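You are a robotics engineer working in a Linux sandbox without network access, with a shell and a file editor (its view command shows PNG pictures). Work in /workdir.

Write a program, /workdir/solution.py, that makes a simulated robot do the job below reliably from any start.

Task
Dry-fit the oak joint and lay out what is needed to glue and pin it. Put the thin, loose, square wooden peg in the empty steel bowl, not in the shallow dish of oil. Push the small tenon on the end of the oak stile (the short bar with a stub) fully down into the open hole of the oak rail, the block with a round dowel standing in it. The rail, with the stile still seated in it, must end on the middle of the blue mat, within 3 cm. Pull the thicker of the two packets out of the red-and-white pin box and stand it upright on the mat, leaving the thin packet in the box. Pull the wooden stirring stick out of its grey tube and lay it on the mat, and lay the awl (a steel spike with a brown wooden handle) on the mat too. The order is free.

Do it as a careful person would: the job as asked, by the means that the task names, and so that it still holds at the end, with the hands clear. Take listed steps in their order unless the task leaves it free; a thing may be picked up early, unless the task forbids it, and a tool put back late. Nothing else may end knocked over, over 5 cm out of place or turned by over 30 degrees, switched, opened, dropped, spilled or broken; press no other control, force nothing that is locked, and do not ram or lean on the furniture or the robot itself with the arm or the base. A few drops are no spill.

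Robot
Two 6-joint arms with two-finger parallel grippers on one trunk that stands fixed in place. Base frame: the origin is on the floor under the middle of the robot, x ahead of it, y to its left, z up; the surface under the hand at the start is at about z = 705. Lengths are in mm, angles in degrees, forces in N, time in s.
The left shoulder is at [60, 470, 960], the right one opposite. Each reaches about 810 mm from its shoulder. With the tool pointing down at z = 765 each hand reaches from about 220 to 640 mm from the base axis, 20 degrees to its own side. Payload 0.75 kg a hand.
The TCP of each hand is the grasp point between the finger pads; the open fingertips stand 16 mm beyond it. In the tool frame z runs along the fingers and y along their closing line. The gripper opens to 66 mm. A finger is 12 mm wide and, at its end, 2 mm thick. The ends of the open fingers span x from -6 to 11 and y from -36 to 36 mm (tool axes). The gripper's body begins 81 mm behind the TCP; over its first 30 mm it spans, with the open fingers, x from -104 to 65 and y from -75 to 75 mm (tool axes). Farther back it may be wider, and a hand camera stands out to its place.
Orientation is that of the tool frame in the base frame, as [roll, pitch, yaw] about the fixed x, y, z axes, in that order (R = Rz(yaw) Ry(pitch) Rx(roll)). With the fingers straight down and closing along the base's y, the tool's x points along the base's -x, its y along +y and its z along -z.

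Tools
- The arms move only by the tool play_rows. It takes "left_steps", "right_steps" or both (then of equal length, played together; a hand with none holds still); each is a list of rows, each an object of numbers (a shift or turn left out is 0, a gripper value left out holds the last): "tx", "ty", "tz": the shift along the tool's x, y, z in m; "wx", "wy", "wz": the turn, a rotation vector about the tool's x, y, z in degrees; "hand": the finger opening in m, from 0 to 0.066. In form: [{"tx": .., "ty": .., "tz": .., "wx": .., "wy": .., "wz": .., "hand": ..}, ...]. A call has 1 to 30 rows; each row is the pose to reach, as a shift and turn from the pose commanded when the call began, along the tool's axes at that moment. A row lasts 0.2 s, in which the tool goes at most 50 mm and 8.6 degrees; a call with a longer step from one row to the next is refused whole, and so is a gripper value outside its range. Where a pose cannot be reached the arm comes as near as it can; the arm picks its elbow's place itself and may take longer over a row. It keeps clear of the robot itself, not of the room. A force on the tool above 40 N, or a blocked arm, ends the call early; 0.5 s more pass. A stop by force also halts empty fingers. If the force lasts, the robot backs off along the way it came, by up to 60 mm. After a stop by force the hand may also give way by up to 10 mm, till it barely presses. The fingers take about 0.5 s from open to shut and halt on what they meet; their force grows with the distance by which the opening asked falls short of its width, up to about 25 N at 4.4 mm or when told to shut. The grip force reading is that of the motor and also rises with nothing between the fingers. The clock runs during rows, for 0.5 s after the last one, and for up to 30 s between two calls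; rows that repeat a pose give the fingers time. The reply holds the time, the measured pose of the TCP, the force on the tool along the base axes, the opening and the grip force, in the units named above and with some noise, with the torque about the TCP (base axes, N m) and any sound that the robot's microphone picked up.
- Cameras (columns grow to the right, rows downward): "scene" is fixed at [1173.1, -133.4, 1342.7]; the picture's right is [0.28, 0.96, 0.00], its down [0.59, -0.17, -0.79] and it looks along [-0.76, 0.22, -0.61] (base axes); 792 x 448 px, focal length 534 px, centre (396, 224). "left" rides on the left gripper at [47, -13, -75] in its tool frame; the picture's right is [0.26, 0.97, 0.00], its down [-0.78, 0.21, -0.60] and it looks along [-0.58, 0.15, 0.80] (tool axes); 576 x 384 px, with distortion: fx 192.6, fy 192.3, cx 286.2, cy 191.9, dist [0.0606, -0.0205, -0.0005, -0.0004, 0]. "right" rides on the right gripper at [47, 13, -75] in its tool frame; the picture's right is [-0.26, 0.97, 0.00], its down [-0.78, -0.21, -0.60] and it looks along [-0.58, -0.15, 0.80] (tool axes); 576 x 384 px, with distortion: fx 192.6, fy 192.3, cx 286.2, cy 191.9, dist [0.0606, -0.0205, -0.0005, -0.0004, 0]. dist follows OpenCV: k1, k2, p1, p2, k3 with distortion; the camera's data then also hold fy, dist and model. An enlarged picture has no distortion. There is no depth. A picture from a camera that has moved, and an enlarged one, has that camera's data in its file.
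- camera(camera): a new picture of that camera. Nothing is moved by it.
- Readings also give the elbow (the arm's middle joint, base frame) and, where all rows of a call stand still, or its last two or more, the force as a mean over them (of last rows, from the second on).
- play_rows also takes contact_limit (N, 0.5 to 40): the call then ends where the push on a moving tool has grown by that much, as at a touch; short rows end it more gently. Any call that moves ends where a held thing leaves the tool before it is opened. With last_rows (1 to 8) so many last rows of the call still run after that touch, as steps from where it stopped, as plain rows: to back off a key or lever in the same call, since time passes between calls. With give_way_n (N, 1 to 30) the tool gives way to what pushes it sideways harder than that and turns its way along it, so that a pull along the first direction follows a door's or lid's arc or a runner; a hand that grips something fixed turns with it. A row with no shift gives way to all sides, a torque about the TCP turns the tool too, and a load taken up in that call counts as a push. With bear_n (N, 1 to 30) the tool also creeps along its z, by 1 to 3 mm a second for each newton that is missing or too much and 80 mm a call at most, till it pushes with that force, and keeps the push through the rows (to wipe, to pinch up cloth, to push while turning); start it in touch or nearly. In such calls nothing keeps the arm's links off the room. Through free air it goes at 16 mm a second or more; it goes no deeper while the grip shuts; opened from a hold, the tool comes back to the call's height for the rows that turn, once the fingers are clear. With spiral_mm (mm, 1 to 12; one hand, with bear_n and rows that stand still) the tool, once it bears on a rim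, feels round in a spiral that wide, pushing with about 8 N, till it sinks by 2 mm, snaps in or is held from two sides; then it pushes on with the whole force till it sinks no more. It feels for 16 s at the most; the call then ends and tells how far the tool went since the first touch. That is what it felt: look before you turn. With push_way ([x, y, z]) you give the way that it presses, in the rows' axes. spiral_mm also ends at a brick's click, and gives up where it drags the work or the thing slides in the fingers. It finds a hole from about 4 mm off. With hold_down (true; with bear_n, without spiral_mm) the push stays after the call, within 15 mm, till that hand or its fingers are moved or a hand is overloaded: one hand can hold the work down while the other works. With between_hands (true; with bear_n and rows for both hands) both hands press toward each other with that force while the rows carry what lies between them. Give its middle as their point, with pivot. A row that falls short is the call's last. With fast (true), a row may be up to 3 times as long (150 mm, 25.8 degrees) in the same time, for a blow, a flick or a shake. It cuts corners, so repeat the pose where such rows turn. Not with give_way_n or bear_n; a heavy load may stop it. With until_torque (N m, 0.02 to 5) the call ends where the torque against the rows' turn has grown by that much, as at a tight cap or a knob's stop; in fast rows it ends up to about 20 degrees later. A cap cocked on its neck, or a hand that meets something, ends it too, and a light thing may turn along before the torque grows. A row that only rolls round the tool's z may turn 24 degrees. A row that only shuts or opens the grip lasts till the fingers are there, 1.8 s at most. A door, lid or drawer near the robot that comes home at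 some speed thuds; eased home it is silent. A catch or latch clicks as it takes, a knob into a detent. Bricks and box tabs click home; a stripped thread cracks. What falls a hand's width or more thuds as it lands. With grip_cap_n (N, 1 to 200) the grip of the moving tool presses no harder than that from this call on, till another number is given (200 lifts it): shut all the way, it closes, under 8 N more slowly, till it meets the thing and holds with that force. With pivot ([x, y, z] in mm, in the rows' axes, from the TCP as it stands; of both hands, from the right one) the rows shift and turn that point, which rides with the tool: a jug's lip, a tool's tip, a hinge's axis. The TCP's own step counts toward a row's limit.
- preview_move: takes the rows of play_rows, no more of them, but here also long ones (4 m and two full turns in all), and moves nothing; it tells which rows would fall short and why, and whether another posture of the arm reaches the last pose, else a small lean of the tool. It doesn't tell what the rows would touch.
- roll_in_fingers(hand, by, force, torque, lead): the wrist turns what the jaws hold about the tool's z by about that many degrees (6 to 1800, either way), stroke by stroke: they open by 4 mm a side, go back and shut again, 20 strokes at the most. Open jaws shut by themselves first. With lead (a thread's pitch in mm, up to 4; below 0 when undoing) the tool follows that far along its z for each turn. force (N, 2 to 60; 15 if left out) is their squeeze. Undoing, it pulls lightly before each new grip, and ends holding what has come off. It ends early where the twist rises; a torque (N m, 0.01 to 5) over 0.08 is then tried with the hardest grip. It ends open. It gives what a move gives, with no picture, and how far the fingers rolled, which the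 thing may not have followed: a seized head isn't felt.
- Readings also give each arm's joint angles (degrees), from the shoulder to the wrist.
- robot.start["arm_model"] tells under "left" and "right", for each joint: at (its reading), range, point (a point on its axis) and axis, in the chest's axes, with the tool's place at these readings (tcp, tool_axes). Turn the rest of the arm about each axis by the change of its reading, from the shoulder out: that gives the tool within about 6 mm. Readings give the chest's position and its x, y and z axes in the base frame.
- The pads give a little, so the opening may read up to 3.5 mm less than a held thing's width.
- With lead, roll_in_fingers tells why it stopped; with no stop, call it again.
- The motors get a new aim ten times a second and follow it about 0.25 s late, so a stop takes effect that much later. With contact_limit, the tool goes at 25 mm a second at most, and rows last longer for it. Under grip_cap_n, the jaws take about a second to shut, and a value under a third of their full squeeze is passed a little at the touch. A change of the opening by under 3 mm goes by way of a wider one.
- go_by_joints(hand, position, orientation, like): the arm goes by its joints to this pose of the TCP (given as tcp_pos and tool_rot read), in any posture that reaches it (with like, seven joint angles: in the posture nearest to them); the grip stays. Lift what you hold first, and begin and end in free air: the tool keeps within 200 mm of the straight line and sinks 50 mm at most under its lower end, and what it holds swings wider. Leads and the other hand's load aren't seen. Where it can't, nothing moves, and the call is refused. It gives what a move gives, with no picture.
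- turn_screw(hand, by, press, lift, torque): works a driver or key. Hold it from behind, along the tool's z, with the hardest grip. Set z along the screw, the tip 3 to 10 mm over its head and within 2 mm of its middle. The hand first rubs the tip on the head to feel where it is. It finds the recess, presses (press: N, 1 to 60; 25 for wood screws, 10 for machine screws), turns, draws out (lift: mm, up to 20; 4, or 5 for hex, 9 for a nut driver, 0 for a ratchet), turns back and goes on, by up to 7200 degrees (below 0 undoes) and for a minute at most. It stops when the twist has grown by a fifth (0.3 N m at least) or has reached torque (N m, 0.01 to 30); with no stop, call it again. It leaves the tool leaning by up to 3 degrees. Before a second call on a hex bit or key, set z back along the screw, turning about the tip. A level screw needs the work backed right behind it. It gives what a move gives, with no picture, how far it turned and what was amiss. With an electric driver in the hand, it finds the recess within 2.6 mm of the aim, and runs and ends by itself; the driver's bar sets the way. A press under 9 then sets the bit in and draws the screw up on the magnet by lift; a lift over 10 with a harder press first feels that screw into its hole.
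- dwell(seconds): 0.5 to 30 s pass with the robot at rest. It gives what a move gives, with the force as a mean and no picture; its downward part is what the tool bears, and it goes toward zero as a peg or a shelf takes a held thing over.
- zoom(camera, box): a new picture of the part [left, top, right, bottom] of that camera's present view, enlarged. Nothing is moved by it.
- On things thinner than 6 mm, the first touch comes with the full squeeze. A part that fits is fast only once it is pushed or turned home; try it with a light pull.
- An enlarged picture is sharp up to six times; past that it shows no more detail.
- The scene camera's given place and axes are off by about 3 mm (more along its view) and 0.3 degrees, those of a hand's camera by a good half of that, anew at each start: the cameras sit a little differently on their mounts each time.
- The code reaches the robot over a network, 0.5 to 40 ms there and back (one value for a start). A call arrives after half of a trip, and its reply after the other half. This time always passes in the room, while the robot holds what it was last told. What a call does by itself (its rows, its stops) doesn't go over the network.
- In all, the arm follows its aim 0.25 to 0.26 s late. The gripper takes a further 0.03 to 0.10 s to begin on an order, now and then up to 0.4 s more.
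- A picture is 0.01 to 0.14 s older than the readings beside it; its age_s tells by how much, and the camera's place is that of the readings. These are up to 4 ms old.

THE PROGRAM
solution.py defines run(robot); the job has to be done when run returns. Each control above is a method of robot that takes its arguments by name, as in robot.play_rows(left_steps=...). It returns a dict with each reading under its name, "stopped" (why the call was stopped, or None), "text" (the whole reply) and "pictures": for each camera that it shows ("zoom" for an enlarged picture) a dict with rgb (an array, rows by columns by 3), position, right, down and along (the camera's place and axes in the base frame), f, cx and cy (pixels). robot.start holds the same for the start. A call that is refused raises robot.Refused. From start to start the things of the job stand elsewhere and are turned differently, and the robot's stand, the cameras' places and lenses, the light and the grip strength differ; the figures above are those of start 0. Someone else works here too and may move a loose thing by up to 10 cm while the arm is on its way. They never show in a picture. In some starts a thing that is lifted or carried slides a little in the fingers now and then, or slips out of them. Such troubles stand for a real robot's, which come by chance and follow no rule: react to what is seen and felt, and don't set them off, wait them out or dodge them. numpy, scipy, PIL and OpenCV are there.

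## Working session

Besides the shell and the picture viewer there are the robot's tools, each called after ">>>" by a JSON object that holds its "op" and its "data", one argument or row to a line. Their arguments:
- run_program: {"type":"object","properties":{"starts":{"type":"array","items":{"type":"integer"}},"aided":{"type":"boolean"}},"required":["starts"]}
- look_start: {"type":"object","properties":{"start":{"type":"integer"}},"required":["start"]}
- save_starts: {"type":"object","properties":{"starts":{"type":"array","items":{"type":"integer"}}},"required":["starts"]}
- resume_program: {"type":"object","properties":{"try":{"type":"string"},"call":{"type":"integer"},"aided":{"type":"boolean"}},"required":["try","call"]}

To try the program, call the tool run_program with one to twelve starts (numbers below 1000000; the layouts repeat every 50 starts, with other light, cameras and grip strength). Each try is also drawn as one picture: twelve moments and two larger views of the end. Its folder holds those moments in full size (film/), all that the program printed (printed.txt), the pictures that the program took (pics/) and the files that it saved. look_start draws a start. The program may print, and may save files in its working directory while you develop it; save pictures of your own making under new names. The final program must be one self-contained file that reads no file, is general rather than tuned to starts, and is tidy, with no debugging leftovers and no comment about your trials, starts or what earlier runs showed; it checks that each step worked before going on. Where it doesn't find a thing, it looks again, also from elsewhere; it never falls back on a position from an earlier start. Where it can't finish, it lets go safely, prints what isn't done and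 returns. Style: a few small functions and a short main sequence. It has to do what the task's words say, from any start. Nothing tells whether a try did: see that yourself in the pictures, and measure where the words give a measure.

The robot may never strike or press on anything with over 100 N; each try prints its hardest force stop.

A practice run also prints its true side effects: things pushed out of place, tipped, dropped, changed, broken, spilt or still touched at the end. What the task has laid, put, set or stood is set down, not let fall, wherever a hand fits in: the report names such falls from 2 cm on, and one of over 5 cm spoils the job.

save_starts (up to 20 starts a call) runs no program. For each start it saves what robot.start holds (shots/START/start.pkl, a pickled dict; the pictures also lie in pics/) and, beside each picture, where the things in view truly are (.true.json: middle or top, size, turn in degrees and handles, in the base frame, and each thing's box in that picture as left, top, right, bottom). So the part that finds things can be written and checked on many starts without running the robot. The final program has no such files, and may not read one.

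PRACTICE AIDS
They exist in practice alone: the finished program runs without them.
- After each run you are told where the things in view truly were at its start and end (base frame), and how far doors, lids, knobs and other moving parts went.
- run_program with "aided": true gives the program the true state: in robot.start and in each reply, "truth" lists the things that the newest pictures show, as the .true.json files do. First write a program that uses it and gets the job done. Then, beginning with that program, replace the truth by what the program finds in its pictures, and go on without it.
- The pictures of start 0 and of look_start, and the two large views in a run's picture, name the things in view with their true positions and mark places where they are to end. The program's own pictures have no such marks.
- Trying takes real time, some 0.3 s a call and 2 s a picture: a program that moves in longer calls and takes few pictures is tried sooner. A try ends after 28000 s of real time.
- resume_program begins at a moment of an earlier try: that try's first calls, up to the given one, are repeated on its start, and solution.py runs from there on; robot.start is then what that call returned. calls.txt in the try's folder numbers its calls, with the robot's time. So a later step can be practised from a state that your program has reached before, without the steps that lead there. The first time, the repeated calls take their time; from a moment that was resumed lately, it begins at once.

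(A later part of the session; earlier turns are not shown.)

>>> {"op": "run_program", "data": {
  "starts": [0],
  "aided": true
}}

```text
start 0: the program ran to its end; ended at 4 s after 11 calls; force stops 0; side effects: none; picture: runs/003_start0/film.png
truly, at the start (base frame, mm): square oak peg middle [278.0, -131.0, 750.0], turned -86.0 degrees; steel parts dish middle [355.0, 65.0, 728.0], turned 18.0 degrees; tenoned oak stile middle [322.0, -230.0, 720.0], turned -90.0 degrees; rail mortise top [289.0, -142.0, 717.0], turned -90.0 degrees; dowelled oak rail middle [289.0, -102.0, 725.0], turned -90.0 degrees; top side of the mat top [580.0, -160.0, 709.0], turned -90.0 degrees; thick pin packet middle [578.0, 114.0, 752.0], turned -90.0 degrees; stirring stick middle [435.0, 240.0, 808.0], turned -90.0 degrees; marking awl middle [711.0, 263.0, 725.0], turned -164.0 degrees; stick holder middle [420.0, 240.0, 760.0], turned -90.0 degrees; tight dowel middle [289.0, -62.0, 761.0], slid to 0.0 (shut 0.0, open 20.0); thin pin packet middle [610.0, 75.0, 763.0], turned -90.0 degrees; panel pin box middle [590.0, 100.0, 742.0], turned -90.0 degrees; non-slip mat middle [580.0, -160.0, 707.0], turned -90.0 degrees
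truly, at the end (base frame, mm): square oak peg middle [278.0, -131.0, 750.0], turned -86.0 degrees; steel parts dish middle [355.0, 65.0, 728.0], turned 18.0 degrees; tenoned oak stile middle [322.0, -230.0, 720.0], turned -90.0 degrees; rail mortise top [289.0, -142.0, 717.0], turned -90.0 degrees; dowelled oak rail middle [289.0, -102.0, 725.0], turned -90.0 degrees; top side of the mat top [580.0, -160.0, 709.0], turned -90.0 degrees; thick pin packet middle [578.0, 114.0, 752.0], turned -90.0 degrees; stirring stick middle [435.0, 240.0, 808.0], turned -90.0 degrees; marking awl middle [711.0, 263.0, 725.0], turned -164.0 degrees; tight dowel middle [289.0, -62.0, 761.0], slid to 0.0 (shut 0.0, open 20.0); stick holder middle [420.0, 240.0, 760.0], turned -90.0 degrees; non-slip mat middle [580.0, -160.0, 707.0], turned -90.0 degrees; thin pin packet middle [610.0, 75.0, 763.0], turned -90.0 degrees; panel pin box middle [590.0, 100.0, 742.0], turned -90.0 degrees; abrasives drawer middle [454.0, -263.0, 551.0], slid to 0.0 (shut 0.0, open 380.0)
truly, parts that move: tight dowel slides from 0 (shut) to 20 (open) mm: 0 at the start, 0 to 0 on the way, 0 at the end; abrasives drawer slides from 0 (shut) to 380 (open) mm: 0 at the start, 0 to 0 on the way, 0 at the end
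', 'left_joint angles', 'left_elbow', 'right_tcp_pos', 'right_tool_rot', 'right_contact_force', 'right_wrist_torque', 'right_finger_gap', 'right_gripper_force', 'right_joint angles', 'right_elbow', "right joints allow a turn about the tool's z of", 'chest position', 'chest axes', 'truth', 'pictures']) time: 2.6
left_tcp_pos: [331.1, 126.4, 1009.1]
left_tool_rot: [179.4, -0.4, 180.0]
left_contact_force: [-4.4, 5.3, -4.0]
left_wrist_torque: [-0.29, -0.11, -0.01]
left_finger_gap: 66.0
left_gripper_force: 0.0
left_joint angles: [51.7, 16.2, 0.0, 78.1, 0.0, 86.4, 51.7]
left_elbow: [149.8, 359.2, 1231.5]
right_tcp_pos: [317.6, -157.5, 962.7]
right_tool_rot: [179.8, 0.2, 180.0]
right_contact_force: [1.5, 1.0, 6.4]
right_wrist_torque: [-0.29, 0.32, -0.01]
right_finger_gap: 66.1
right_gripper_force: 0.1
right_joint angles: [50.5, 10.9, 0.0, 94.7, 0.0, 74.2, 50.4]
right_elbow: [134.7, -380.0, 1242.5]
right joints allow a turn about the tool's z of: [120.0, -220.0]
chest position: [-0.0, -0.1, 960.0]
chest axes: [[1.0, 0.0, 0.0], [0.0, 1.0, 0.0], [0.0, 0.0, 1.0]] dict_keys([])
dict_keys(['stopped', 'text', 'taken', 'truth', 'pictures']) taken dict_keys(['right'])
dict_keys(['stopped', 'text', 'time', 'left_tcp_pos', 'left_tool_rot', 'left_contact_force', 'left_mean force', 'left_wrist_torque', 'left_finger_gap', 'left_gripper_force', 'left_joint angles', 'left_elbow', 'right_tcp_pos', 'right_tool_rot', 'right_contact_force', 'right_mean force', 'right_wrist_torque', 'right_finger_gap', 'right_gripper_force', 'right_joint angles', 'right_elbow', 'chest position', 'chest axes', 'truth', 'pictures']) time: 4.2
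left_tcp_pos: [331.2, 126.4, 1009.3]
left_tool_rot: [179.4, -0.4, 180.0]
left_contact_force: [-3.2, 3.7, -2.9]
left_mean force: [-3.6, 4.57, -3.2]
left_wrist_torque: [-0.27, -0.1, 0.01]
left_finger_gap: 66.0
left_gripper_force: 0.1
left_joint angles: [51.7, 16.2, 0.0, 78.1, 0.0, 86.4, 51.7]
left_elbow: [149.8, 359.2, 1231.5]
right_tcp_pos: [317.6, -157.7, 962.1]
right_tool_rot: [179.9, 0.2, 180.0]
right_contact_force: [-0.2, -0.4, 6.2]
right_mean force: [1.07, 0.62, 6.45]
right_wrist_torque: [-0.31, 0.28, 0.04]
right_finger_gap: 66.1
right_gripper_force: 0.1
right_joint angles: [50.5, 11.0, 0.0, 94.8, 0.0, 74.1, 50.4]
right_elbow: [134.7, -380.0, 1242.5]
chest position: [-0.0, -0.1, 960.0]
chest axes: [[1.0, 0.0, 0.0], [0.0, 1.0, 0.0], [0.0, 0.0, 1.0]] dict_keys([])
dict_keys(['stopped', 'text', 'every row is in reach', 'truth', 'pictures']) every row is in reach
```

```bash
cd /workdir; ls runs/003_start0 runs/003_start0/pics runs/003_start0/film; cut -c1-700 runs/003_start0/printed.txt | head -30; cat runs/003_start0/calls.txt
python3 - <<'E'
from PIL import Image
import glob
fs=sorted(glob.glob('/workdir/runs/003_start0/pics/*zoom*.png'))
print(fs,[Image.open(f).size for f in fs])
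W=Image.new('RGB',(600*3,460*2))
for i,f in enumerate(fs[:6]):
    W.paste(Image.open(f).resize((600,455)),((i%3)*600,(i//3)*460))
W.save('/workdir/pics/z.png')
E
```

```text
runs/003_start0:
calls.txt
film
film.png
pics
printed.txt
solution.py

runs/003_start0/film:
00_0s.png
01_0s.png
02_0s.png
03_0s.png
04_0s.png
05_0s.png
06_4s.png
07_4s.png
08_4s.png
09_4s.png
10_4s.png
11_4s.png

runs/003_start0/pics:
000_left.json
000_left.png
000_right.json
000_right.png
000_scene.json
000_scene.png
001_zoom.json
001_zoom.png
002_zoom.json
002_zoom.png
003_zoom.json
003_zoom.png
004_zoom.json
004_zoom.png
005_zoom.json
005_zoom.png
006_zoom.json
006_zoom.png
007_zoom.json
007_zoom.png
009_right.json
009_right.png
dict_keys(['stopped', 'text', 'time', 'left_tcp_pos', 'left_tool_rot', 'left_contact_force', 'left_wrist_torque', 'left_finger_gap', 'left_gripper_force', 'left_joint angles', 'left_elbow', 'right_tcp_pos', 'right_tool_rot', 'right_contact_force', 'right_wrist_torque', 'right_finger_gap', 'right_gripper_force', 'right_joint angles', 'right_elbow', 'chest position', 'chest axes', 'truth', 'pictures', 'arm_model'])
['Refused', '__class__', '__delattr__', '__dict__', '__dir__', '__doc__', '__eq__', '__firstlineno__', '__format__', '__ge__', '__getattr__', '__getattribute__', '__getstate__', '__gt__', '__hash__', '__init__', '__init_subclass__', '__le__', '__lt__', '__module__', '__ne__', '__new__', '__reduce__', '__reduce_ex__', '__repr__', '__setattr__', '__sizeof__', '__static_attributes__', '__str__', '__subclasshook__', '__weakref__', '_answer', '_n', 'start']
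[{'name': 'square oak peg', 'centre': [278.0, -131.0, 750.0], 'size': [10.0, 10.0, 60.0], 'yaw': -86.0, 'tilt': 90, 'foot_top_z': [745.0, 755.0]}, {'name': 'steel parts dish', 'centre': [355.0, 65.0, 728.0], 'size': [120.0, 117.0, 46.0], 'yaw': 18.0, 'tilt': 0, 'foot_top_z': [705.0, 751.0]}, {'name': 'tenoned oak stile', 'centre': [322.0, -230.0, 720.0], 'size': [40.0, 30.0, 115.0], 'yaw': -90.0, 'tilt': 90, 'foot_top_z': [705.0, 735.0]}, {'name': 'rail mortise', 'top': [289.0, -142.0, 717.0], 'size': [12.0, 12.0], 'yaw': -90.0}, {'name': 'dowelled oak rail', 'centre': [289.0, -102.0, 725.0], 'size': [150.0, 60.0, 40.0], 'yaw': -90.0, 'tilt': 0, 'foot_top_z': [705.0, 745.0]}, {'name': 'top s
rail 4.48 times; it has an f, cx and cy of its own {'position': array([1173.1, -133.4, 1342.7]), 'right': array([0.2774, 0.9608, 0.    ]), 'down': array([ 0.5888, -0.17  , -0.7902]), 'along': array([-0.7592,  0.2192, -0.6129]), 'f': 2393.7, 'cx': 888.8, 'cy': 331.5, 'age_s': 0.041, 'rgb': (448, 792, 3)}
stile 4.48 times; it has an f, cx and cy of its own {'position': array([1173.1, -133.4, 1342.7]), 'right': array([0.2774, 0.9608, 0.    ]), 'down': array([ 0.5888, -0.17  , -0.7902]), 'along': array([-0.7592,  0.2192, -0.6129]), 'f': 2393.7, 'cx': 1180.0, 'cy': 210.6, 'age_s': 0.027, 'rgb': (448, 792, 3)}
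box 4.48 times; it has an f, cx and cy of its own {'position': array([1173.1, -133.4, 1342.7]), 'right': array([0.2774, 0.9608, 0.    ]), 'down': array([ 0.5888, -0.17  , -0.7902]), 'along': array([-0.7592,  0.2192, -0.6129]), 'f': 2393.7, 'cx': 221.3, 'cy': 9.0, 'age_s': 0.037, 'rgb': (448, 792, 3)}
tube 4.48 times; it has an f, cx and cy of its own {'position': array([1173.1, -133.4, 1342.7]), 'right': array([0.2774, 0.9608, 0.    ]), 'down': array([ 0.5888, -0.17  , -0.7902]), 'along': array([-0.7592,  0.2192, -0.6129]), 'f': 2393.7, 'cx': 33.1, 'cy': 434.6, 'age_s': 0.024, 'rgb': (448, 792, 3)}
awl 4.48 times; it has an f, cx and cy of its own {'position': array([1173.1, -133.4, 1342.7]), 'right': array([0.2774, 0.9608, 0.    ]), 'down': array([ 0.5888, -0.17  , -0.7902]), 'along': array([-0.7592,  0.2192, -0.6129]), 'f': 2393.7, 'cx': -343.2, 'cy': -210.6, 'age_s': 0.034, 'rgb': (448, 792, 3)}
bowl 4.48 times; it has an f, cx and cy of its own {'position': array([1173.1, -133.4, 1342.7]), 'right': array([0.2774, 0.9608, 0.    ]), 'down': array([ 0.5888, -0.17  , -0.7902]), 'along': array([-0.7592,  0.2192, -0.6129]), 'f': 2393.7, 'cx': 481.1, 'cy': 295.7, 'age_s': 0.044, 'rgb': (448, 792, 3)}
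3.09 times; it has an f, cx and cy of its own {'position': array([ 269.8, -144.8, 1129.4]), 'right': array([ 0.255 ,  0.9669, -0.0075]), 'down': array([ 0.779 , -0.2008,  0.594 ]), 'along': array([ 0.5728, -0.1574, -0.8044]), 'f': 594.5, 'cx': 261.4, 'cy': 542.0, 'age_s': 0.036, 'rgb': (384, 576, 3)}
dict_keys(['stopped', 'text', 'time', 'left_tcp_pos', 'left_tool_rot', 'left_contact_force', 'left_wrist_torque', 'left_finger_gap', 'left_gripper_force', 'left_joint angles', 'left_elbow', 'right_tcp_pos', 'right_tool_rot', 'right_contact_force', 'right_wrist_torque', 'right_finger_gap', 'right_gripper_force', 'right_joint angles', 'right_elbow', "right joints allow a turn about the tool's z of", 'chest position', 'chest axes', 'truth', 'pictures']) time: 2.6
left_tcp_pos: [331.1, 126.4, 1009.1]
left_tool_rot: [179.4, -0.4, 180.0]
left_contact_force: [-4.4, 5.3, -4.0]
left_wrist_torque: [-0.29, -0.11, -0.01]
left_finger_gap: 66.0
left_gripper_force: 0.0
left_joint angles: [51.7, 16.2, 0.0, 78.1, 0.0, 86.4, 51.7]
left_elbow: [149.8, 359.2, 1231.5]
right_tcp_pos: [317.6, -157.5, 962.7]
right_tool_rot: [179.8, 0.2, 180.0]
right_contact_force: [1.5, 1.0, 6.4]
right_wrist_torque: [-0.29, 0.32, -0.01]
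right_finger_gap: 66.1
right_gripper_force: 0.1
right_joint angles: [50.5, 10.9, 0.0, 94.7, 0.0, 74.2, 50.4]
right_elbow: [134.7, -380.0, 1242.5]
right joints allow a turn about the tool's z of: [120.0, -220.0]
chest position: [-0.0, -0.1, 960.0]
chest axes: [[1.0, 0.0, 0.0], [0.0, 1.0, 0.0], [0.0, 0.0, 1.0]] dict_keys([])
1 0.0 s zoom
2 0.1 s zoom
3 0.1 s zoom
4 0.1 s zoom
5 0.1 s zoom
6 0.1 s zoom
7 0.1 s zoom
8 2.6 s play_rows
9 2.6 s camera
10 4.2 s dwell
11 4.2 s preview_move
['/workdir/runs/003_start0/pics/001_zoom.png', '/workdir/runs/003_start0/pics/002_zoom.png', '/workdir/runs/003_start0/pics/003_zoom.png', '/workdir/runs/003_start0/pics/004_zoom.png', '/workdir/runs/003_start0/pics/005_zoom.png', '/workdir/runs/003_start0/pics/006_zoom.png', '/workdir/runs/003_start0/pics/007_zoom.png'] [(792, 448), (792, 448), (792, 448), (792, 448), (792, 448), (792, 448), (576, 384)]
```

View /workdir/pics/z.png

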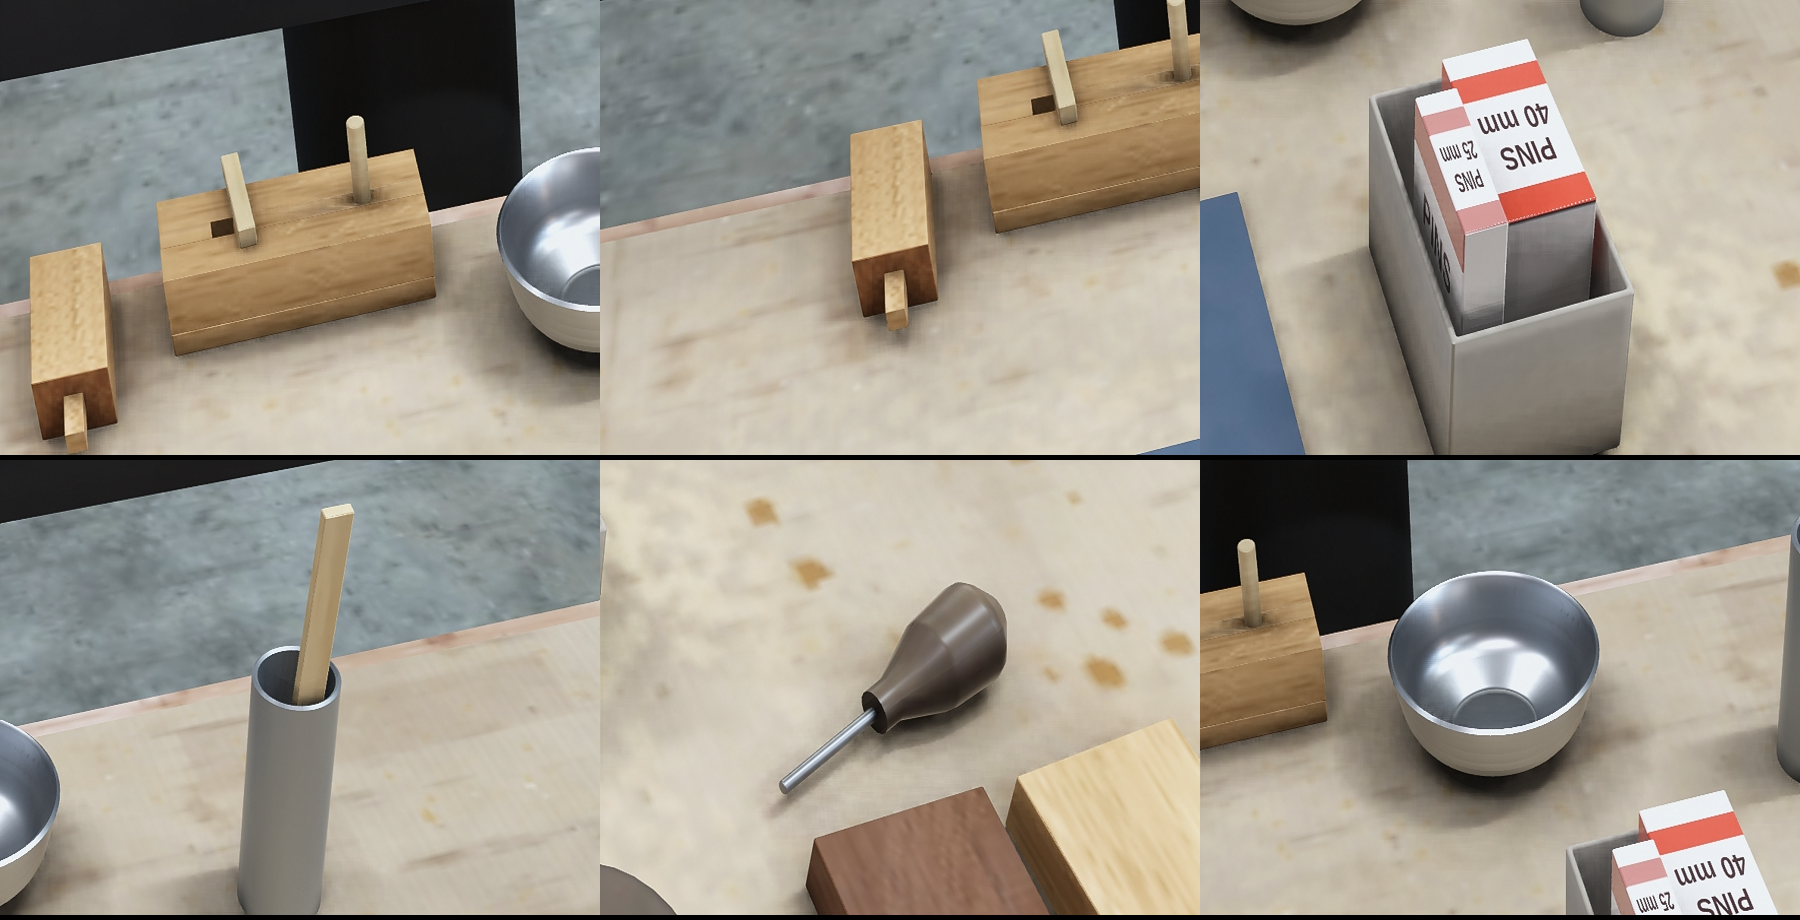

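```bash
mkdir -p /workdir/dev && cd /workdir/dev && cat > plib.py <<'E'
import numpy as np, cv2, pickle
from scipy.spatial.transform import Rotation as Rot
np.set_printoptions(precision=1,suppress=True,linewidth=160)
def turn(axis,deg):
    T=np.eye(4); T[:3,:3]=Rot.from_euler(axis,deg,degrees=True).as_matrix(); return T
def shift(x=0,y=0,z=0):
    T=np.eye(4); T[:3,3]=x,y,z; return T
inv=np.linalg.inv
C=turn('y',90)
L1,L2,L3=305.9,300.0,199.7
def fk(side,q):
    s=1 if side=='right' else -1
    return shift(60,-s*470,960)@turn('z',s*q[0])@turn('y',q[1]+11.31-90)@shift(L1)@turn('y',q[3]-11.31)@shift(L2)@turn('x',s*q[4])@turn('y',q[5])@turn('x',s*q[6])@shift(L3)@C
def ik(side,T):
    s=1 if side=='right' else -1
    w=T[:3,3]-L3*T[:3,2]-[60,-s*470,960]
    az=np.degrees(np.arctan2(w[1],w[0])); d=np.linalg.norm(w)
    if d>L1+L2: return []
    bend=np.degrees(np.arccos((d*d-L1*L1-L2*L2)/(2*L1*L2)))
    up=np.degrees(np.arctan2(-w[2],np.hypot(w[0],w[1]))-np.arccos((d*d+L1*L1-L2*L2)/(2*L1*d)))
    M=(inv(turn('z',az)@turn('y',up+bend))@T@inv(C))[:3,:3]
    a,b,c=Rot.from_matrix(M).as_euler('XYX',degrees=True)
    wr=lambda x:(x+180)%360-180
    return [np.array([s*az,up+90-11.31,0,bend+11.31,wr(s*(a+k)),b*(1-k/90),wr(s*(c+k))]) for k in (0,180)]
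def tool(p,yaw=0,lean=0,roll=0):
    return shift(*p)@turn('z',yaw)@turn('y',180-lean)@turn('z',roll)
def diff(A,B):
    D=inv(A)@B
    return np.r_[D[:3,3],Rot.from_matrix(D[:3,:3]).as_rotvec(degrees=True)]
def wdiff(A,B):
    return np.r_[B[:3,3]-A[:3,3],Rot.from_matrix(B[:3,:3]@A[:3,:3].T).as_rotvec(degrees=True)]
def step(v):
    T=shift(*v[:3]); T[:3,:3]=Rot.from_rotvec(v[3:],degrees=True).as_matrix(); return T
class Bot:
    def __init__(s,robot):
        s.r=robot; s.last=robot.start; s.cmd={h:s.pose(h) for h in('left','right')}; s.log=[]
    def pose(s,h):
        return shift(*s.last[h+'_tcp_pos'])@turn('xyz',s.last[h+'_tool_rot'])
    def play(s,h,poses,hand=None,**kw):
        for i in range(0,len(poses),30):
            rows=[]
            for P in poses[i:i+30]:
                v=diff(s.cmd[h],P); row=dict(zip(('tx','ty','tz','wx','wy','wz'),map(float,np.r_[v[:3]/1000,v[3:]])))
                if hand is not None: row['hand']=hand/1000
                rows.append(row)
            s.last=s.r.play_rows(**{h+'_steps':rows},**kw)
            s.cmd[h]=P
            if s.last['stopped']:
                print('STOP',s.last['stopped']); s.cmd[h]=s.pose(h); break
        return s.last
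    def line(s,h,T,v=30,w=6,**kw):
        A=s.cmd[h]; d=diff(A,T); n=int(max(np.linalg.norm(d[:3])/v,np.linalg.norm(d[3:])/w))+1
        return s.play(h,[A@step(d*k/n) for k in range(1,n+1)],**kw)
    def rep(s,h,tag=''):
        print(tag,'t',s.last['time'],'err',wdiff(s.cmd[h],s.pose(h)),'F',s.last[h+'_contact_force'],'q',s.last[h+'_joint angles'],'gap',s.last[h+'_finger_gap'])
    def pic(s,cam,box=None,tag=''):
        r=s.r.camera(camera=cam) if box is None else s.r.zoom(camera=cam,box=box)
        p=list(r['pictures'].values())[0]
        s.log.append(dict(tag=tag,cam=cam,pic=p,read={k:v for k,v in s.last.items() if k not in('pictures','text')},truth=r.get('truth')))
        return p
    def save(s,name='log.pkl'):
        pickle.dump(s.log,open(name,'wb'))
def proj(c,p):
    d=np.array(p,float)-c['position']
    return np.array([c['cx']+c['f']*(d@c['right'])/(d@c['along']), c['cy']+c['f']*(d@c['down'])/(d@c['along'])])
E
cat > p1.py <<'E'
def run(robot):
    b=Bot(robot)
    for h,views in (('right',[((400,-160,950),0,0,0),((400,-160,950),0,0,60),((400,-160,950),0,0,-60),((480,-160,900),30,30,0),((560,-140,850),30,50,0),((330,-230,830),0,0,0),((380,-200,850),0,-30,0),((330,-130,850),0,0,0),((330,-130,850),90,20,0),((450,-250,950),0,0,0)]),
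                    ('left',[((450,100,1000),0,0,0),((450,100,1000),0,0,60),((450,100,1000),0,0,-60),((520,110,890),0,30,0),((500,0,900),-45,45,0),((650,260,850),-20,30,0),((450,100,1000),0,0,0)])):
        for v in views:
            T=tool(*v)
            b.line(h,T); b.rep(h,str(v))
            print('   fk err',wdiff(fk(h,b.last[h+'_joint angles']),b.pose(h)),'ik',ik(h,b.pose(h))[0])
            b.pic(h,tag=str(v))
        if h=='right':
            for d in (1,1,1,1,1,1,2,2,-2,-2,-2,-2,-2,-2):
                b.line(h,shift(d,0,0)@b.cmd[h]); b.rep(h,f'x{d}')
            for d in (2,2,2,2,2,2,2,2,-2,-2,-2,-2,-2,-2):
                b.line(h,shift(0,0,d)@b.cmd[h]); b.rep(h,f'z{d}')
            b.pic('scene',[100,0,400,170])
    b.pic('scene',[300,0,600,170])
    b.save()
E
cat plib.py p1.py > ../solution.py
```

```text
(no output)
```

>>> {"op": "run_program", "data": {
  "starts": [0],
  "aided": true
}}

```text
start 0: the program ran to its end; ended at 65 s after 64 calls; force stops 0; side effects: none; picture: runs/004_start0/film.png
truly, at the start (base frame, mm): square oak peg middle [278.0, -131.0, 750.0], turned -86.0 degrees; steel parts dish middle [355.0, 65.0, 728.0], turned 18.0 degrees; tenoned oak stile middle [322.0, -230.0, 720.0], turned -90.0 degrees; rail mortise top [289.0, -142.0, 717.0], turned -90.0 degrees; dowelled oak rail middle [289.0, -102.0, 725.0], turned -90.0 degrees; top side of the mat top [580.0, -160.0, 709.0], turned -90.0 degrees; thick pin packet middle [578.0, 114.0, 752.0], turned -90.0 degrees; stirring stick middle [435.0, 240.0, 808.0], turned -90.0 degrees; marking awl middle [711.0, 263.0, 725.0], turned -164.0 degrees; stick holder middle [420.0, 240.0, 760.0], turned -90.0 degrees; tight dowel middle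 [289.0, -62.0, 761.0], slid to 0.0 (shut 0.0, open 20.0); thin pin packet middle [610.0, 75.0, 763.0], turned -90.0 degrees; panel pin box middle [590.0, 100.0, 742.0], turned -90.0 degrees; non-slip mat middle [580.0, -160.0, 707.0], turned -90.0 degrees
truly, at the end (base frame, mm): square oak peg middle [278.0, -131.0, 750.0], turned -86.0 degrees; steel parts dish middle [355.0, 65.0, 728.0], turned 18.0 degrees; tenoned oak stile middle [322.0, -230.0, 720.0], turned -90.0 degrees; rail mortise top [289.0, -142.0, 717.0], turned -90.0 degrees; dowelled oak rail middle [289.0, -102.0, 725.0], turned -90.0 degrees; top side of the mat top [580.0, -160.0, 709.0], turned -90.0 degrees; thick pin packet middle [578.0, 114.0, 752.0], turned -90.0 degrees; stirring stick middle [435.0, 240.0, 808.0], turned -90.0 degrees; marking awl middle [711.0, 263.0, 725.0], turned -164.0 degrees; stick holder middle [420.0, 240.0, 760.0], turned -90.0 degrees; thin pin packet middle [610.0, 75.0, 763.0], turned -90.0 degrees; non-slip mat middle [580.0, -160.0, 707.0], turned -90.0 degrees; panel pin box middle [590.0, 100.0, 742.0], turned -90.0 degrees; tight dowel middle [289.0, -62.0, 761.0], slid to 0.0 (shut 0.0, open 20.0); glue brush middle [670.0, -460.0, 713.0], turned 8.0 degrees
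truly, parts that move: tight dowel slides from 0 (shut) to 20 (open) mm: 0 at the start, 0 to 0 on the way, 0 at the end; abrasives drawer slides from 0 (shut) to 380 (open) mm: 0 at the start, 0 to 0 on the way, 0 at the end; sander switch turns from -12 (shut) to 12 (open) degrees: -12 at the start, -12 to -12 on the way, -12 at the end; moisture meter key slides from 0 (shut) to 2 (open) mm: -0 at the start, -0 to -0 on the way, -0 at the end
 20.4, 0.0, 81.9, 0.5, 81.1, 29.3] gap 66.1
z2 t 41.9 err [-4.5 -0.5 -7.5 -1.3  3.2  0.1] F [1.8, 1.5, -9.2] q [29.6, 20.4, 0.0, 81.6, 0.5, 81.4, 29.3] gap 66.1
z-2 t 42.6 err [-4.4 -0.5 -5.2 -1.3  3.2  0.1] F [6.4, 3.3, -5.8] q [29.6, 20.4, 0.0, 81.6, 0.5, 81.4, 29.3] gap 66.1
z-2 t 43.3 err [-4.1 -0.3 -3.  -1.2  3.1  0.1] F [10.5, 7.3, -0.8] q [29.6, 20.3, 0.0, 81.6, 0.5, 81.3, 29.3] gap 66.1
z-2 t 44.0 err [-3.2  0.2 -0.9 -1.   2.7  0.1] F [15.5, 9.3, 2.4] q [29.6, 20.3, 0.0, 81.7, 0.5, 80.9, 29.3] gap 66.1
z-2 t 44.7 err [-2.7  0.4  0.4 -0.9  2.5  0.1] F [14.4, 8.7, 2.1] q [29.6, 20.3, 0.0, 81.8, 0.5, 80.6, 29.3] gap 66.1
z-2 t 45.4 err [-2.3  0.5  1.1 -0.9  2.4  0.1] F [13.6, 8.0, 3.0] q [29.6, 20.3, 0.0, 82.0, 0.5, 80.3, 29.3] gap 66.1
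z-2 t 46.1 err [-3.1  0.   1.4 -0.9  2.5  0.1] F [14.2, 7.1, 3.0] q [29.6, 20.3, 0.0, 82.4, 0.5, 80.0, 29.3] gap 66.1
((450, 100, 1000), 0, 0, 0) t 47.7 err [-2.4 -0.2  4.3 -0.2 -0.2  0.2] F [-18.9, 18.0, -8.7] q [43.7, 40.6, 0.0, 38.9, 0.0, 100.4, 43.9] gap 66.0
   fk err [ 0.   0.2  0.6 -0.1 -0.1 -0. ] ik [ 43.7  40.4   0.   39.2   0.  100.1  43.9]
((450, 100, 1000), 0, 0, 60) t 50.3 err [ 0.  -0.7  4.6 -0.4 -0.3  0.3] F [4.4, -5.2, 5.1] q [43.5, 41.1, 0.0, 37.9, 0.0, 100.6, -16.2] gap 66.0
   fk err [-0.5 -0.2  0.5 -0.1 -0.   0. ] ik [ 43.5  40.9   0.   38.2   0.  100.4 -16.2]
((450, 100, 1000), 0, 0, -60) t 54.8 err [-0.9 -0.6  1.  -0.1  0.3 -0.3] F [-17.9, 16.3, -8.3] q [43.5, 41.4, 0.0, 38.1, 0.3, 100.7, 103.2] gap 66.0
   fk err [-0.2  0.2  0.7  0.  -0.1  0.1] ik [ 43.5  41.3   0.   38.2   0.2 100.7 103.3]
((520, 110, 890), 0, 30, 0) t 57.8 err [ -2.3   0.1 -17.3   1.    1.8   0.3] F [15.7, -18.4, -3.7] q [45.0, 38.7, 0.0, 72.4, -26.1, 51.9, 58.2] gap 66.0
   fk err [-0.2  0.2  0.1 -0.  -0.   0.1] ik [ 45.   38.6   0.   72.5 -26.2  51.8  58.3]
((500, 0, 900), -45, 45, 0) t 59.9 err [-0.4  4.1 -5.3  1.   0.6  0.5] F [-6.4, 8.4, -0.5] q [47.4, 37.3, 0.0, 77.1, -5.9, 21.9, 7.3] gap 66.0
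   fk err [ 0.2  0.6  0.4 -0.1 -0.   0. ] ik [47.3 37.2  0.  77.2 -5.8 21.8  7.2]
((650, 260, 850), -20, 30, 0) t 62.6 err [-2.7 -4.3  3.6 -0.6  0.  -0.3] F [-19.5, 5.7, 1.5] q [19.8, 42.7, 0.0, 69.6, 1.2, 37.5, -1.1] gap 66.0
   fk err [-0.4 -0.   0.2 -0.   0.   0. ] ik [19.8 42.6  0.  69.7  1.2 37.5 -1.1]
((450, 100, 1000), 0, 0, 0) t 65.1 err [ 1.6  1.5  3.6 -0.3 -0.5 -0.3] F [-19.1, 17.9, -8.8] q [43.3, 40.7, 0.0, 38.8, -0.1, 100.0, 43.0] gap 66.0
   fk err [-0.   0.1  0.3 -0.  -0.1 -0. ] ik [43.3 40.6  0.  38.9 -0.1 99.9 43. ]
```

```bash
cd /workdir; ls runs/004_start0; grep -v "fk err" runs/004_start0/printed.txt | head -36 | cut -c1-150
python3 - <<'E'
from PIL import Image
import glob
fs=sorted(glob.glob('/workdir/runs/004_start0/pics/*right*.png'))[1:]+sorted(glob.glob('/workdir/runs/004_start0/pics/*left*.png'))[1:]
print(len(fs))
sel=[0,3,4,5,6,7,13,14,15]
W=Image.new('RGB',(576*3,384*3))
for i,k in enumerate(sel):
    W.paste(Image.open(fs[k]),((i%3)*576,(i//3)*384))
W.save('/workdir/pics/z.png')
E
```

```text
calls.txt
film
film.png
log.pkl
pics
printed.txt
solution.py
((400, -160, 950), 0, 0, 0) t 1.6 err [-1.  -0.4  4.7  0.1 -0.1  0.1] F [-8.4, -7.1, 0.3] q [42.4, 21.5, 0.0, 80.5, 0.0, 77.9, 42.2] gap 66.1
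((400, -160, 950), 0, 0, 60) t 4.1 err [ 0.2  0.9  3.2  0.4 -0.2  0.3] F [3.8, 3.7, 5.2] q [42.4, 21.7, 0.0, 80.6, 0.2, 77.2, 102.0] gap 66.1
((400, -160, 950), 0, 0, -60) t 8.6 err [ 0.2  1.1  2.7  0.4 -0.3 -0.5] F [-2.4, -1.5, -0.3] q [42.4, 21.7, 0.0, 80.6, 0.2, 77.2, -17.2] gap 66.1
((480, -160, 900), 30, 30, 0) t 10.8 err [ 0.5  1.5 -3.9 -0.   0.8  0.2] F [7.5, 5.2, 2.5] q [37.9, 21.4, 0.0, 98.1, -6.7, 31.7, 12.5] gap 66.1
((560, -140, 850), 30, 50, 0) t 12.5 err [-6.   0.   7.3 -0.5  1.6 -0.1] F [-6.4, -3.5, 7.5] q [35.0, 32.8, 0.0, 96.4, -54.8, 4.4, 58.3] gap 66.1
((330, -230, 830), 0, 0, 0) t 15.0 err [-3.5 -2.   5.8 -1.1  1.6  0.2] F [11.3, 8.3, -6.8] q [41.6, 15.7, 0.0, 115.5, 0.4, 50.8, 41.0] gap 66.1
((380, -200, 850), 0, -30, 0) t 16.8 err [-6.6 -0.8 11.6 -0.5  0.7  0.2] F [-14.2, -9.6, 1.2] q [33.1, 36.7, 0.0, 79.5, 15.7, 90.7, 29.4] gap 66.1
((330, -130, 850), 0, 0, 0) t 18.6 err [-6.1 -0.8 -0.6 -1.8  2.5 -0.1] F [11.2, 14.5, -3.7] q [51.7, 25.7, 0.0, 95.6, 1.0, 61.7, 51.2] gap 66.1
((330, -130, 850), 90, 20, 0) t 22.3 err [-7.4 -1.1  1.1 -1.7  2.2  0.1] F [10.9, 11.6, -4.0] q [45.7, 18.3, 0.0, 109.9, 21.5, 42.0, -58.9] gap 66.1
((450, -250, 950), 0, 0, 0) t 26.0 err [-6.9  1.6 10.2 -0.   1.1  0.5] F [-15.0, -8.3, -4.4] q [29.8, 18.8, 0.0, 83.7, 0.5, 78.5, 29.1] gap 66.1
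x1 t 26.8 err [-6.6  1.3 10.7 -0.1  1.1  0.3] F [-15.5, -7.5, -4.0] q [29.7, 19.0, 0.0, 83.4, 0.5, 78.7, 29.2] gap 66.1
x1 t 27.5 err [-5.9  2.  10.6 -0.   1.   0.3] F [-15.2, -8.1, -4.3] q [29.7, 19.3, 0.0, 82.9, 0.5, 78.8, 29.2] gap 66.1
x1 t 28.2 err [-5.9  1.7 10.6 -0.1  1.   0.2] F [-16.3, -8.6, -4.0] q [29.6, 19.5, 0.0, 82.6, 0.5, 78.9, 29.2] gap 66.1
x1 t 28.9 err [-5.9  1.   9.8 -0.1  1.1  0.1] F [-14.9, -7.5, -3.3] q [29.5, 19.7, 0.0, 82.4, 0.5, 79.0, 29.2] gap 66.1
x1 t 29.6 err [-6.6  0.9  9.8 -0.1  1.1  0.1] F [-14.9, -8.0, -3.9] q [29.4, 19.7, 0.0, 82.4, 0.5, 79.0, 29.2] gap 66.1
x1 t 30.3 err [-6.2  1.6  9.5 -0.1  1.1  0. ] F [-15.7, -7.5, -3.5] q [29.4, 20.0, 0.0, 82.0, 0.5, 79.0, 29.2] gap 66.1
x2 t 31.1 err [-5.7  0.8 10.1 -0.1  1.1  0. ] F [-16.4, -7.6, -2.8] q [29.2, 20.3, 0.0, 81.4, 0.5, 79.4, 29.0] gap 66.1
x2 t 31.8 err [-6.   1.4 10.4 -0.1  1.1  0. ] F [-15.1, -7.8, -4.2] q [29.1, 20.6, 0.0, 80.9, 0.5, 79.5, 28.9] gap 66.1
x-2 t 32.5 err [-3.5  1.1 10.4 -0.1  1.1  0. ] F [-6.1, -3.9, -0.7] q [29.0, 20.7, 0.0, 80.8, 0.5, 79.6, 28.9] gap 66.1
x-2 t 33.3 err [-2.4  0.4  9.2 -0.2  1.3  0. ] F [4.4, 1.6, 3.2] q [29.0, 20.7, 0.0, 81.0, 0.5, 79.6, 28.9] gap 66.1
x-2 t 34.0 err [-2.   0.1  7.5 -0.4  1.6  0. ] F [8.3, 4.2, 2.8] q [29.1, 20.7, 0.0, 81.4, 0.5, 79.6, 28.9] gap 66.1
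x-2 t 34.7 err [-2.2  0.   5.4 -0.6  1.9  0. ] F [11.4, 4.7, 2.8] q [29.2, 20.7, 0.0, 81.8, 0.5, 79.6, 29.0] gap 66.1
x-2 t 35.4 err [-2.3 -0.1  3.6 -0.7  2.3  0. ] F [13.0, 5.9, 2.8] q [29.4, 20.7, 0.0, 82.2, 0.5, 79.6, 29.2] gap 66.1
x-2 t 36.1 err [-2.2  0.   1.1 -0.9  2.5  0.1] F [15.0, 7.8, 1.6] q [29.5, 20.6, 0.0, 82.7, 0.5, 79.4, 29.3] gap 66.1
z2 t 36.9 err [-2.4  0.2 -0.9 -0.9  2.5  0.1] F [14.1, 7.1, -0.2] q [29.5, 20.6, 0.0, 82.7, 0.5, 79.4, 29.3] gap 66.1
z2 t 37.6 err [-2.5  0.2 -2.9 -0.9  2.5  0.1] F [10.2, 4.9, -2.2] q [29.5, 20.6, 0.0, 82.7, 0.5, 79.4, 29.3] gap 66.1
z2 t 38.3 err [-3.5 -0.1 -4.6 -1.   2.8  0.1] F [4.4, 3.1, -5.5] q [29.5, 20.6, 0.0, 82.7, 0.5, 79.7, 29.3] gap 66.1
z2 t 39.0 err [-4.  -0.9 -5.5 -1.2  3.   0.1] F [-0.4, 0.2, -9.2] q [29.5, 20.6, 0.0, 82.6, 0.5, 80.1, 29.3] gap 66.1
z2 t 39.7 err [-4.4 -0.5 -6.5 -1.2  3.1  0. ] F [1.3, -1.1, -8.3] q [29.6, 20.5, 0.0, 82.4, 0.5, 80.4, 29.3] gap 66.1
z2 t 40.4 err [-5.  -0.8 -7.3 -1.3  3.2  0. ] F [1.7, 0.4, -8.6] q [29.6, 20.4, 0.0, 82.4, 0.5, 80.7, 29.3] gap 66.1
z2 t 41.1 err [-4.4 -0.6 -6.9 -1.3  3.1  0.1] F [0.8, -0.6, -9.0] q [29.6, 20.4, 0.0, 81.9, 0.5, 81.1, 29.3] gap 66.1
z2 t 41.9 err [-4.5 -0.5 -7.5 -1.3  3.2  0.1] F [1.8, 1.5, -9.2] q [29.6, 20.4, 0.0, 81.6, 0.5, 81.4, 29.3] gap 66.1
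z-2 t 42.6 err [-4.4 -0.5 -5.2 -1.3  3.2  0.1] F [6.4, 3.3, -5.8] q [29.6, 20.4, 0.0, 81.6, 0.5, 81.4, 29.3] gap 66.1
z-2 t 43.3 err [-4.1 -0.3 -3.  -1.2  3.1  0.1] F [10.5, 7.3, -0.8] q [29.6, 20.3, 0.0, 81.6, 0.5, 81.3, 29.3] gap 66.1
z-2 t 44.0 err [-3.2  0.2 -0.9 -1.   2.7  0.1] F [15.5, 9.3, 2.4] q [29.6, 20.3, 0.0, 81.7, 0.5, 80.9, 29.3] gap 66.1
z-2 t 44.7 err [-2.7  0.4  0.4 -0.9  2.5  0.1] F [14.4, 8.7, 2.1] q [29.6, 20.3, 0.0, 81.8, 0.5, 80.6, 29.3] gap 66.1
17
```

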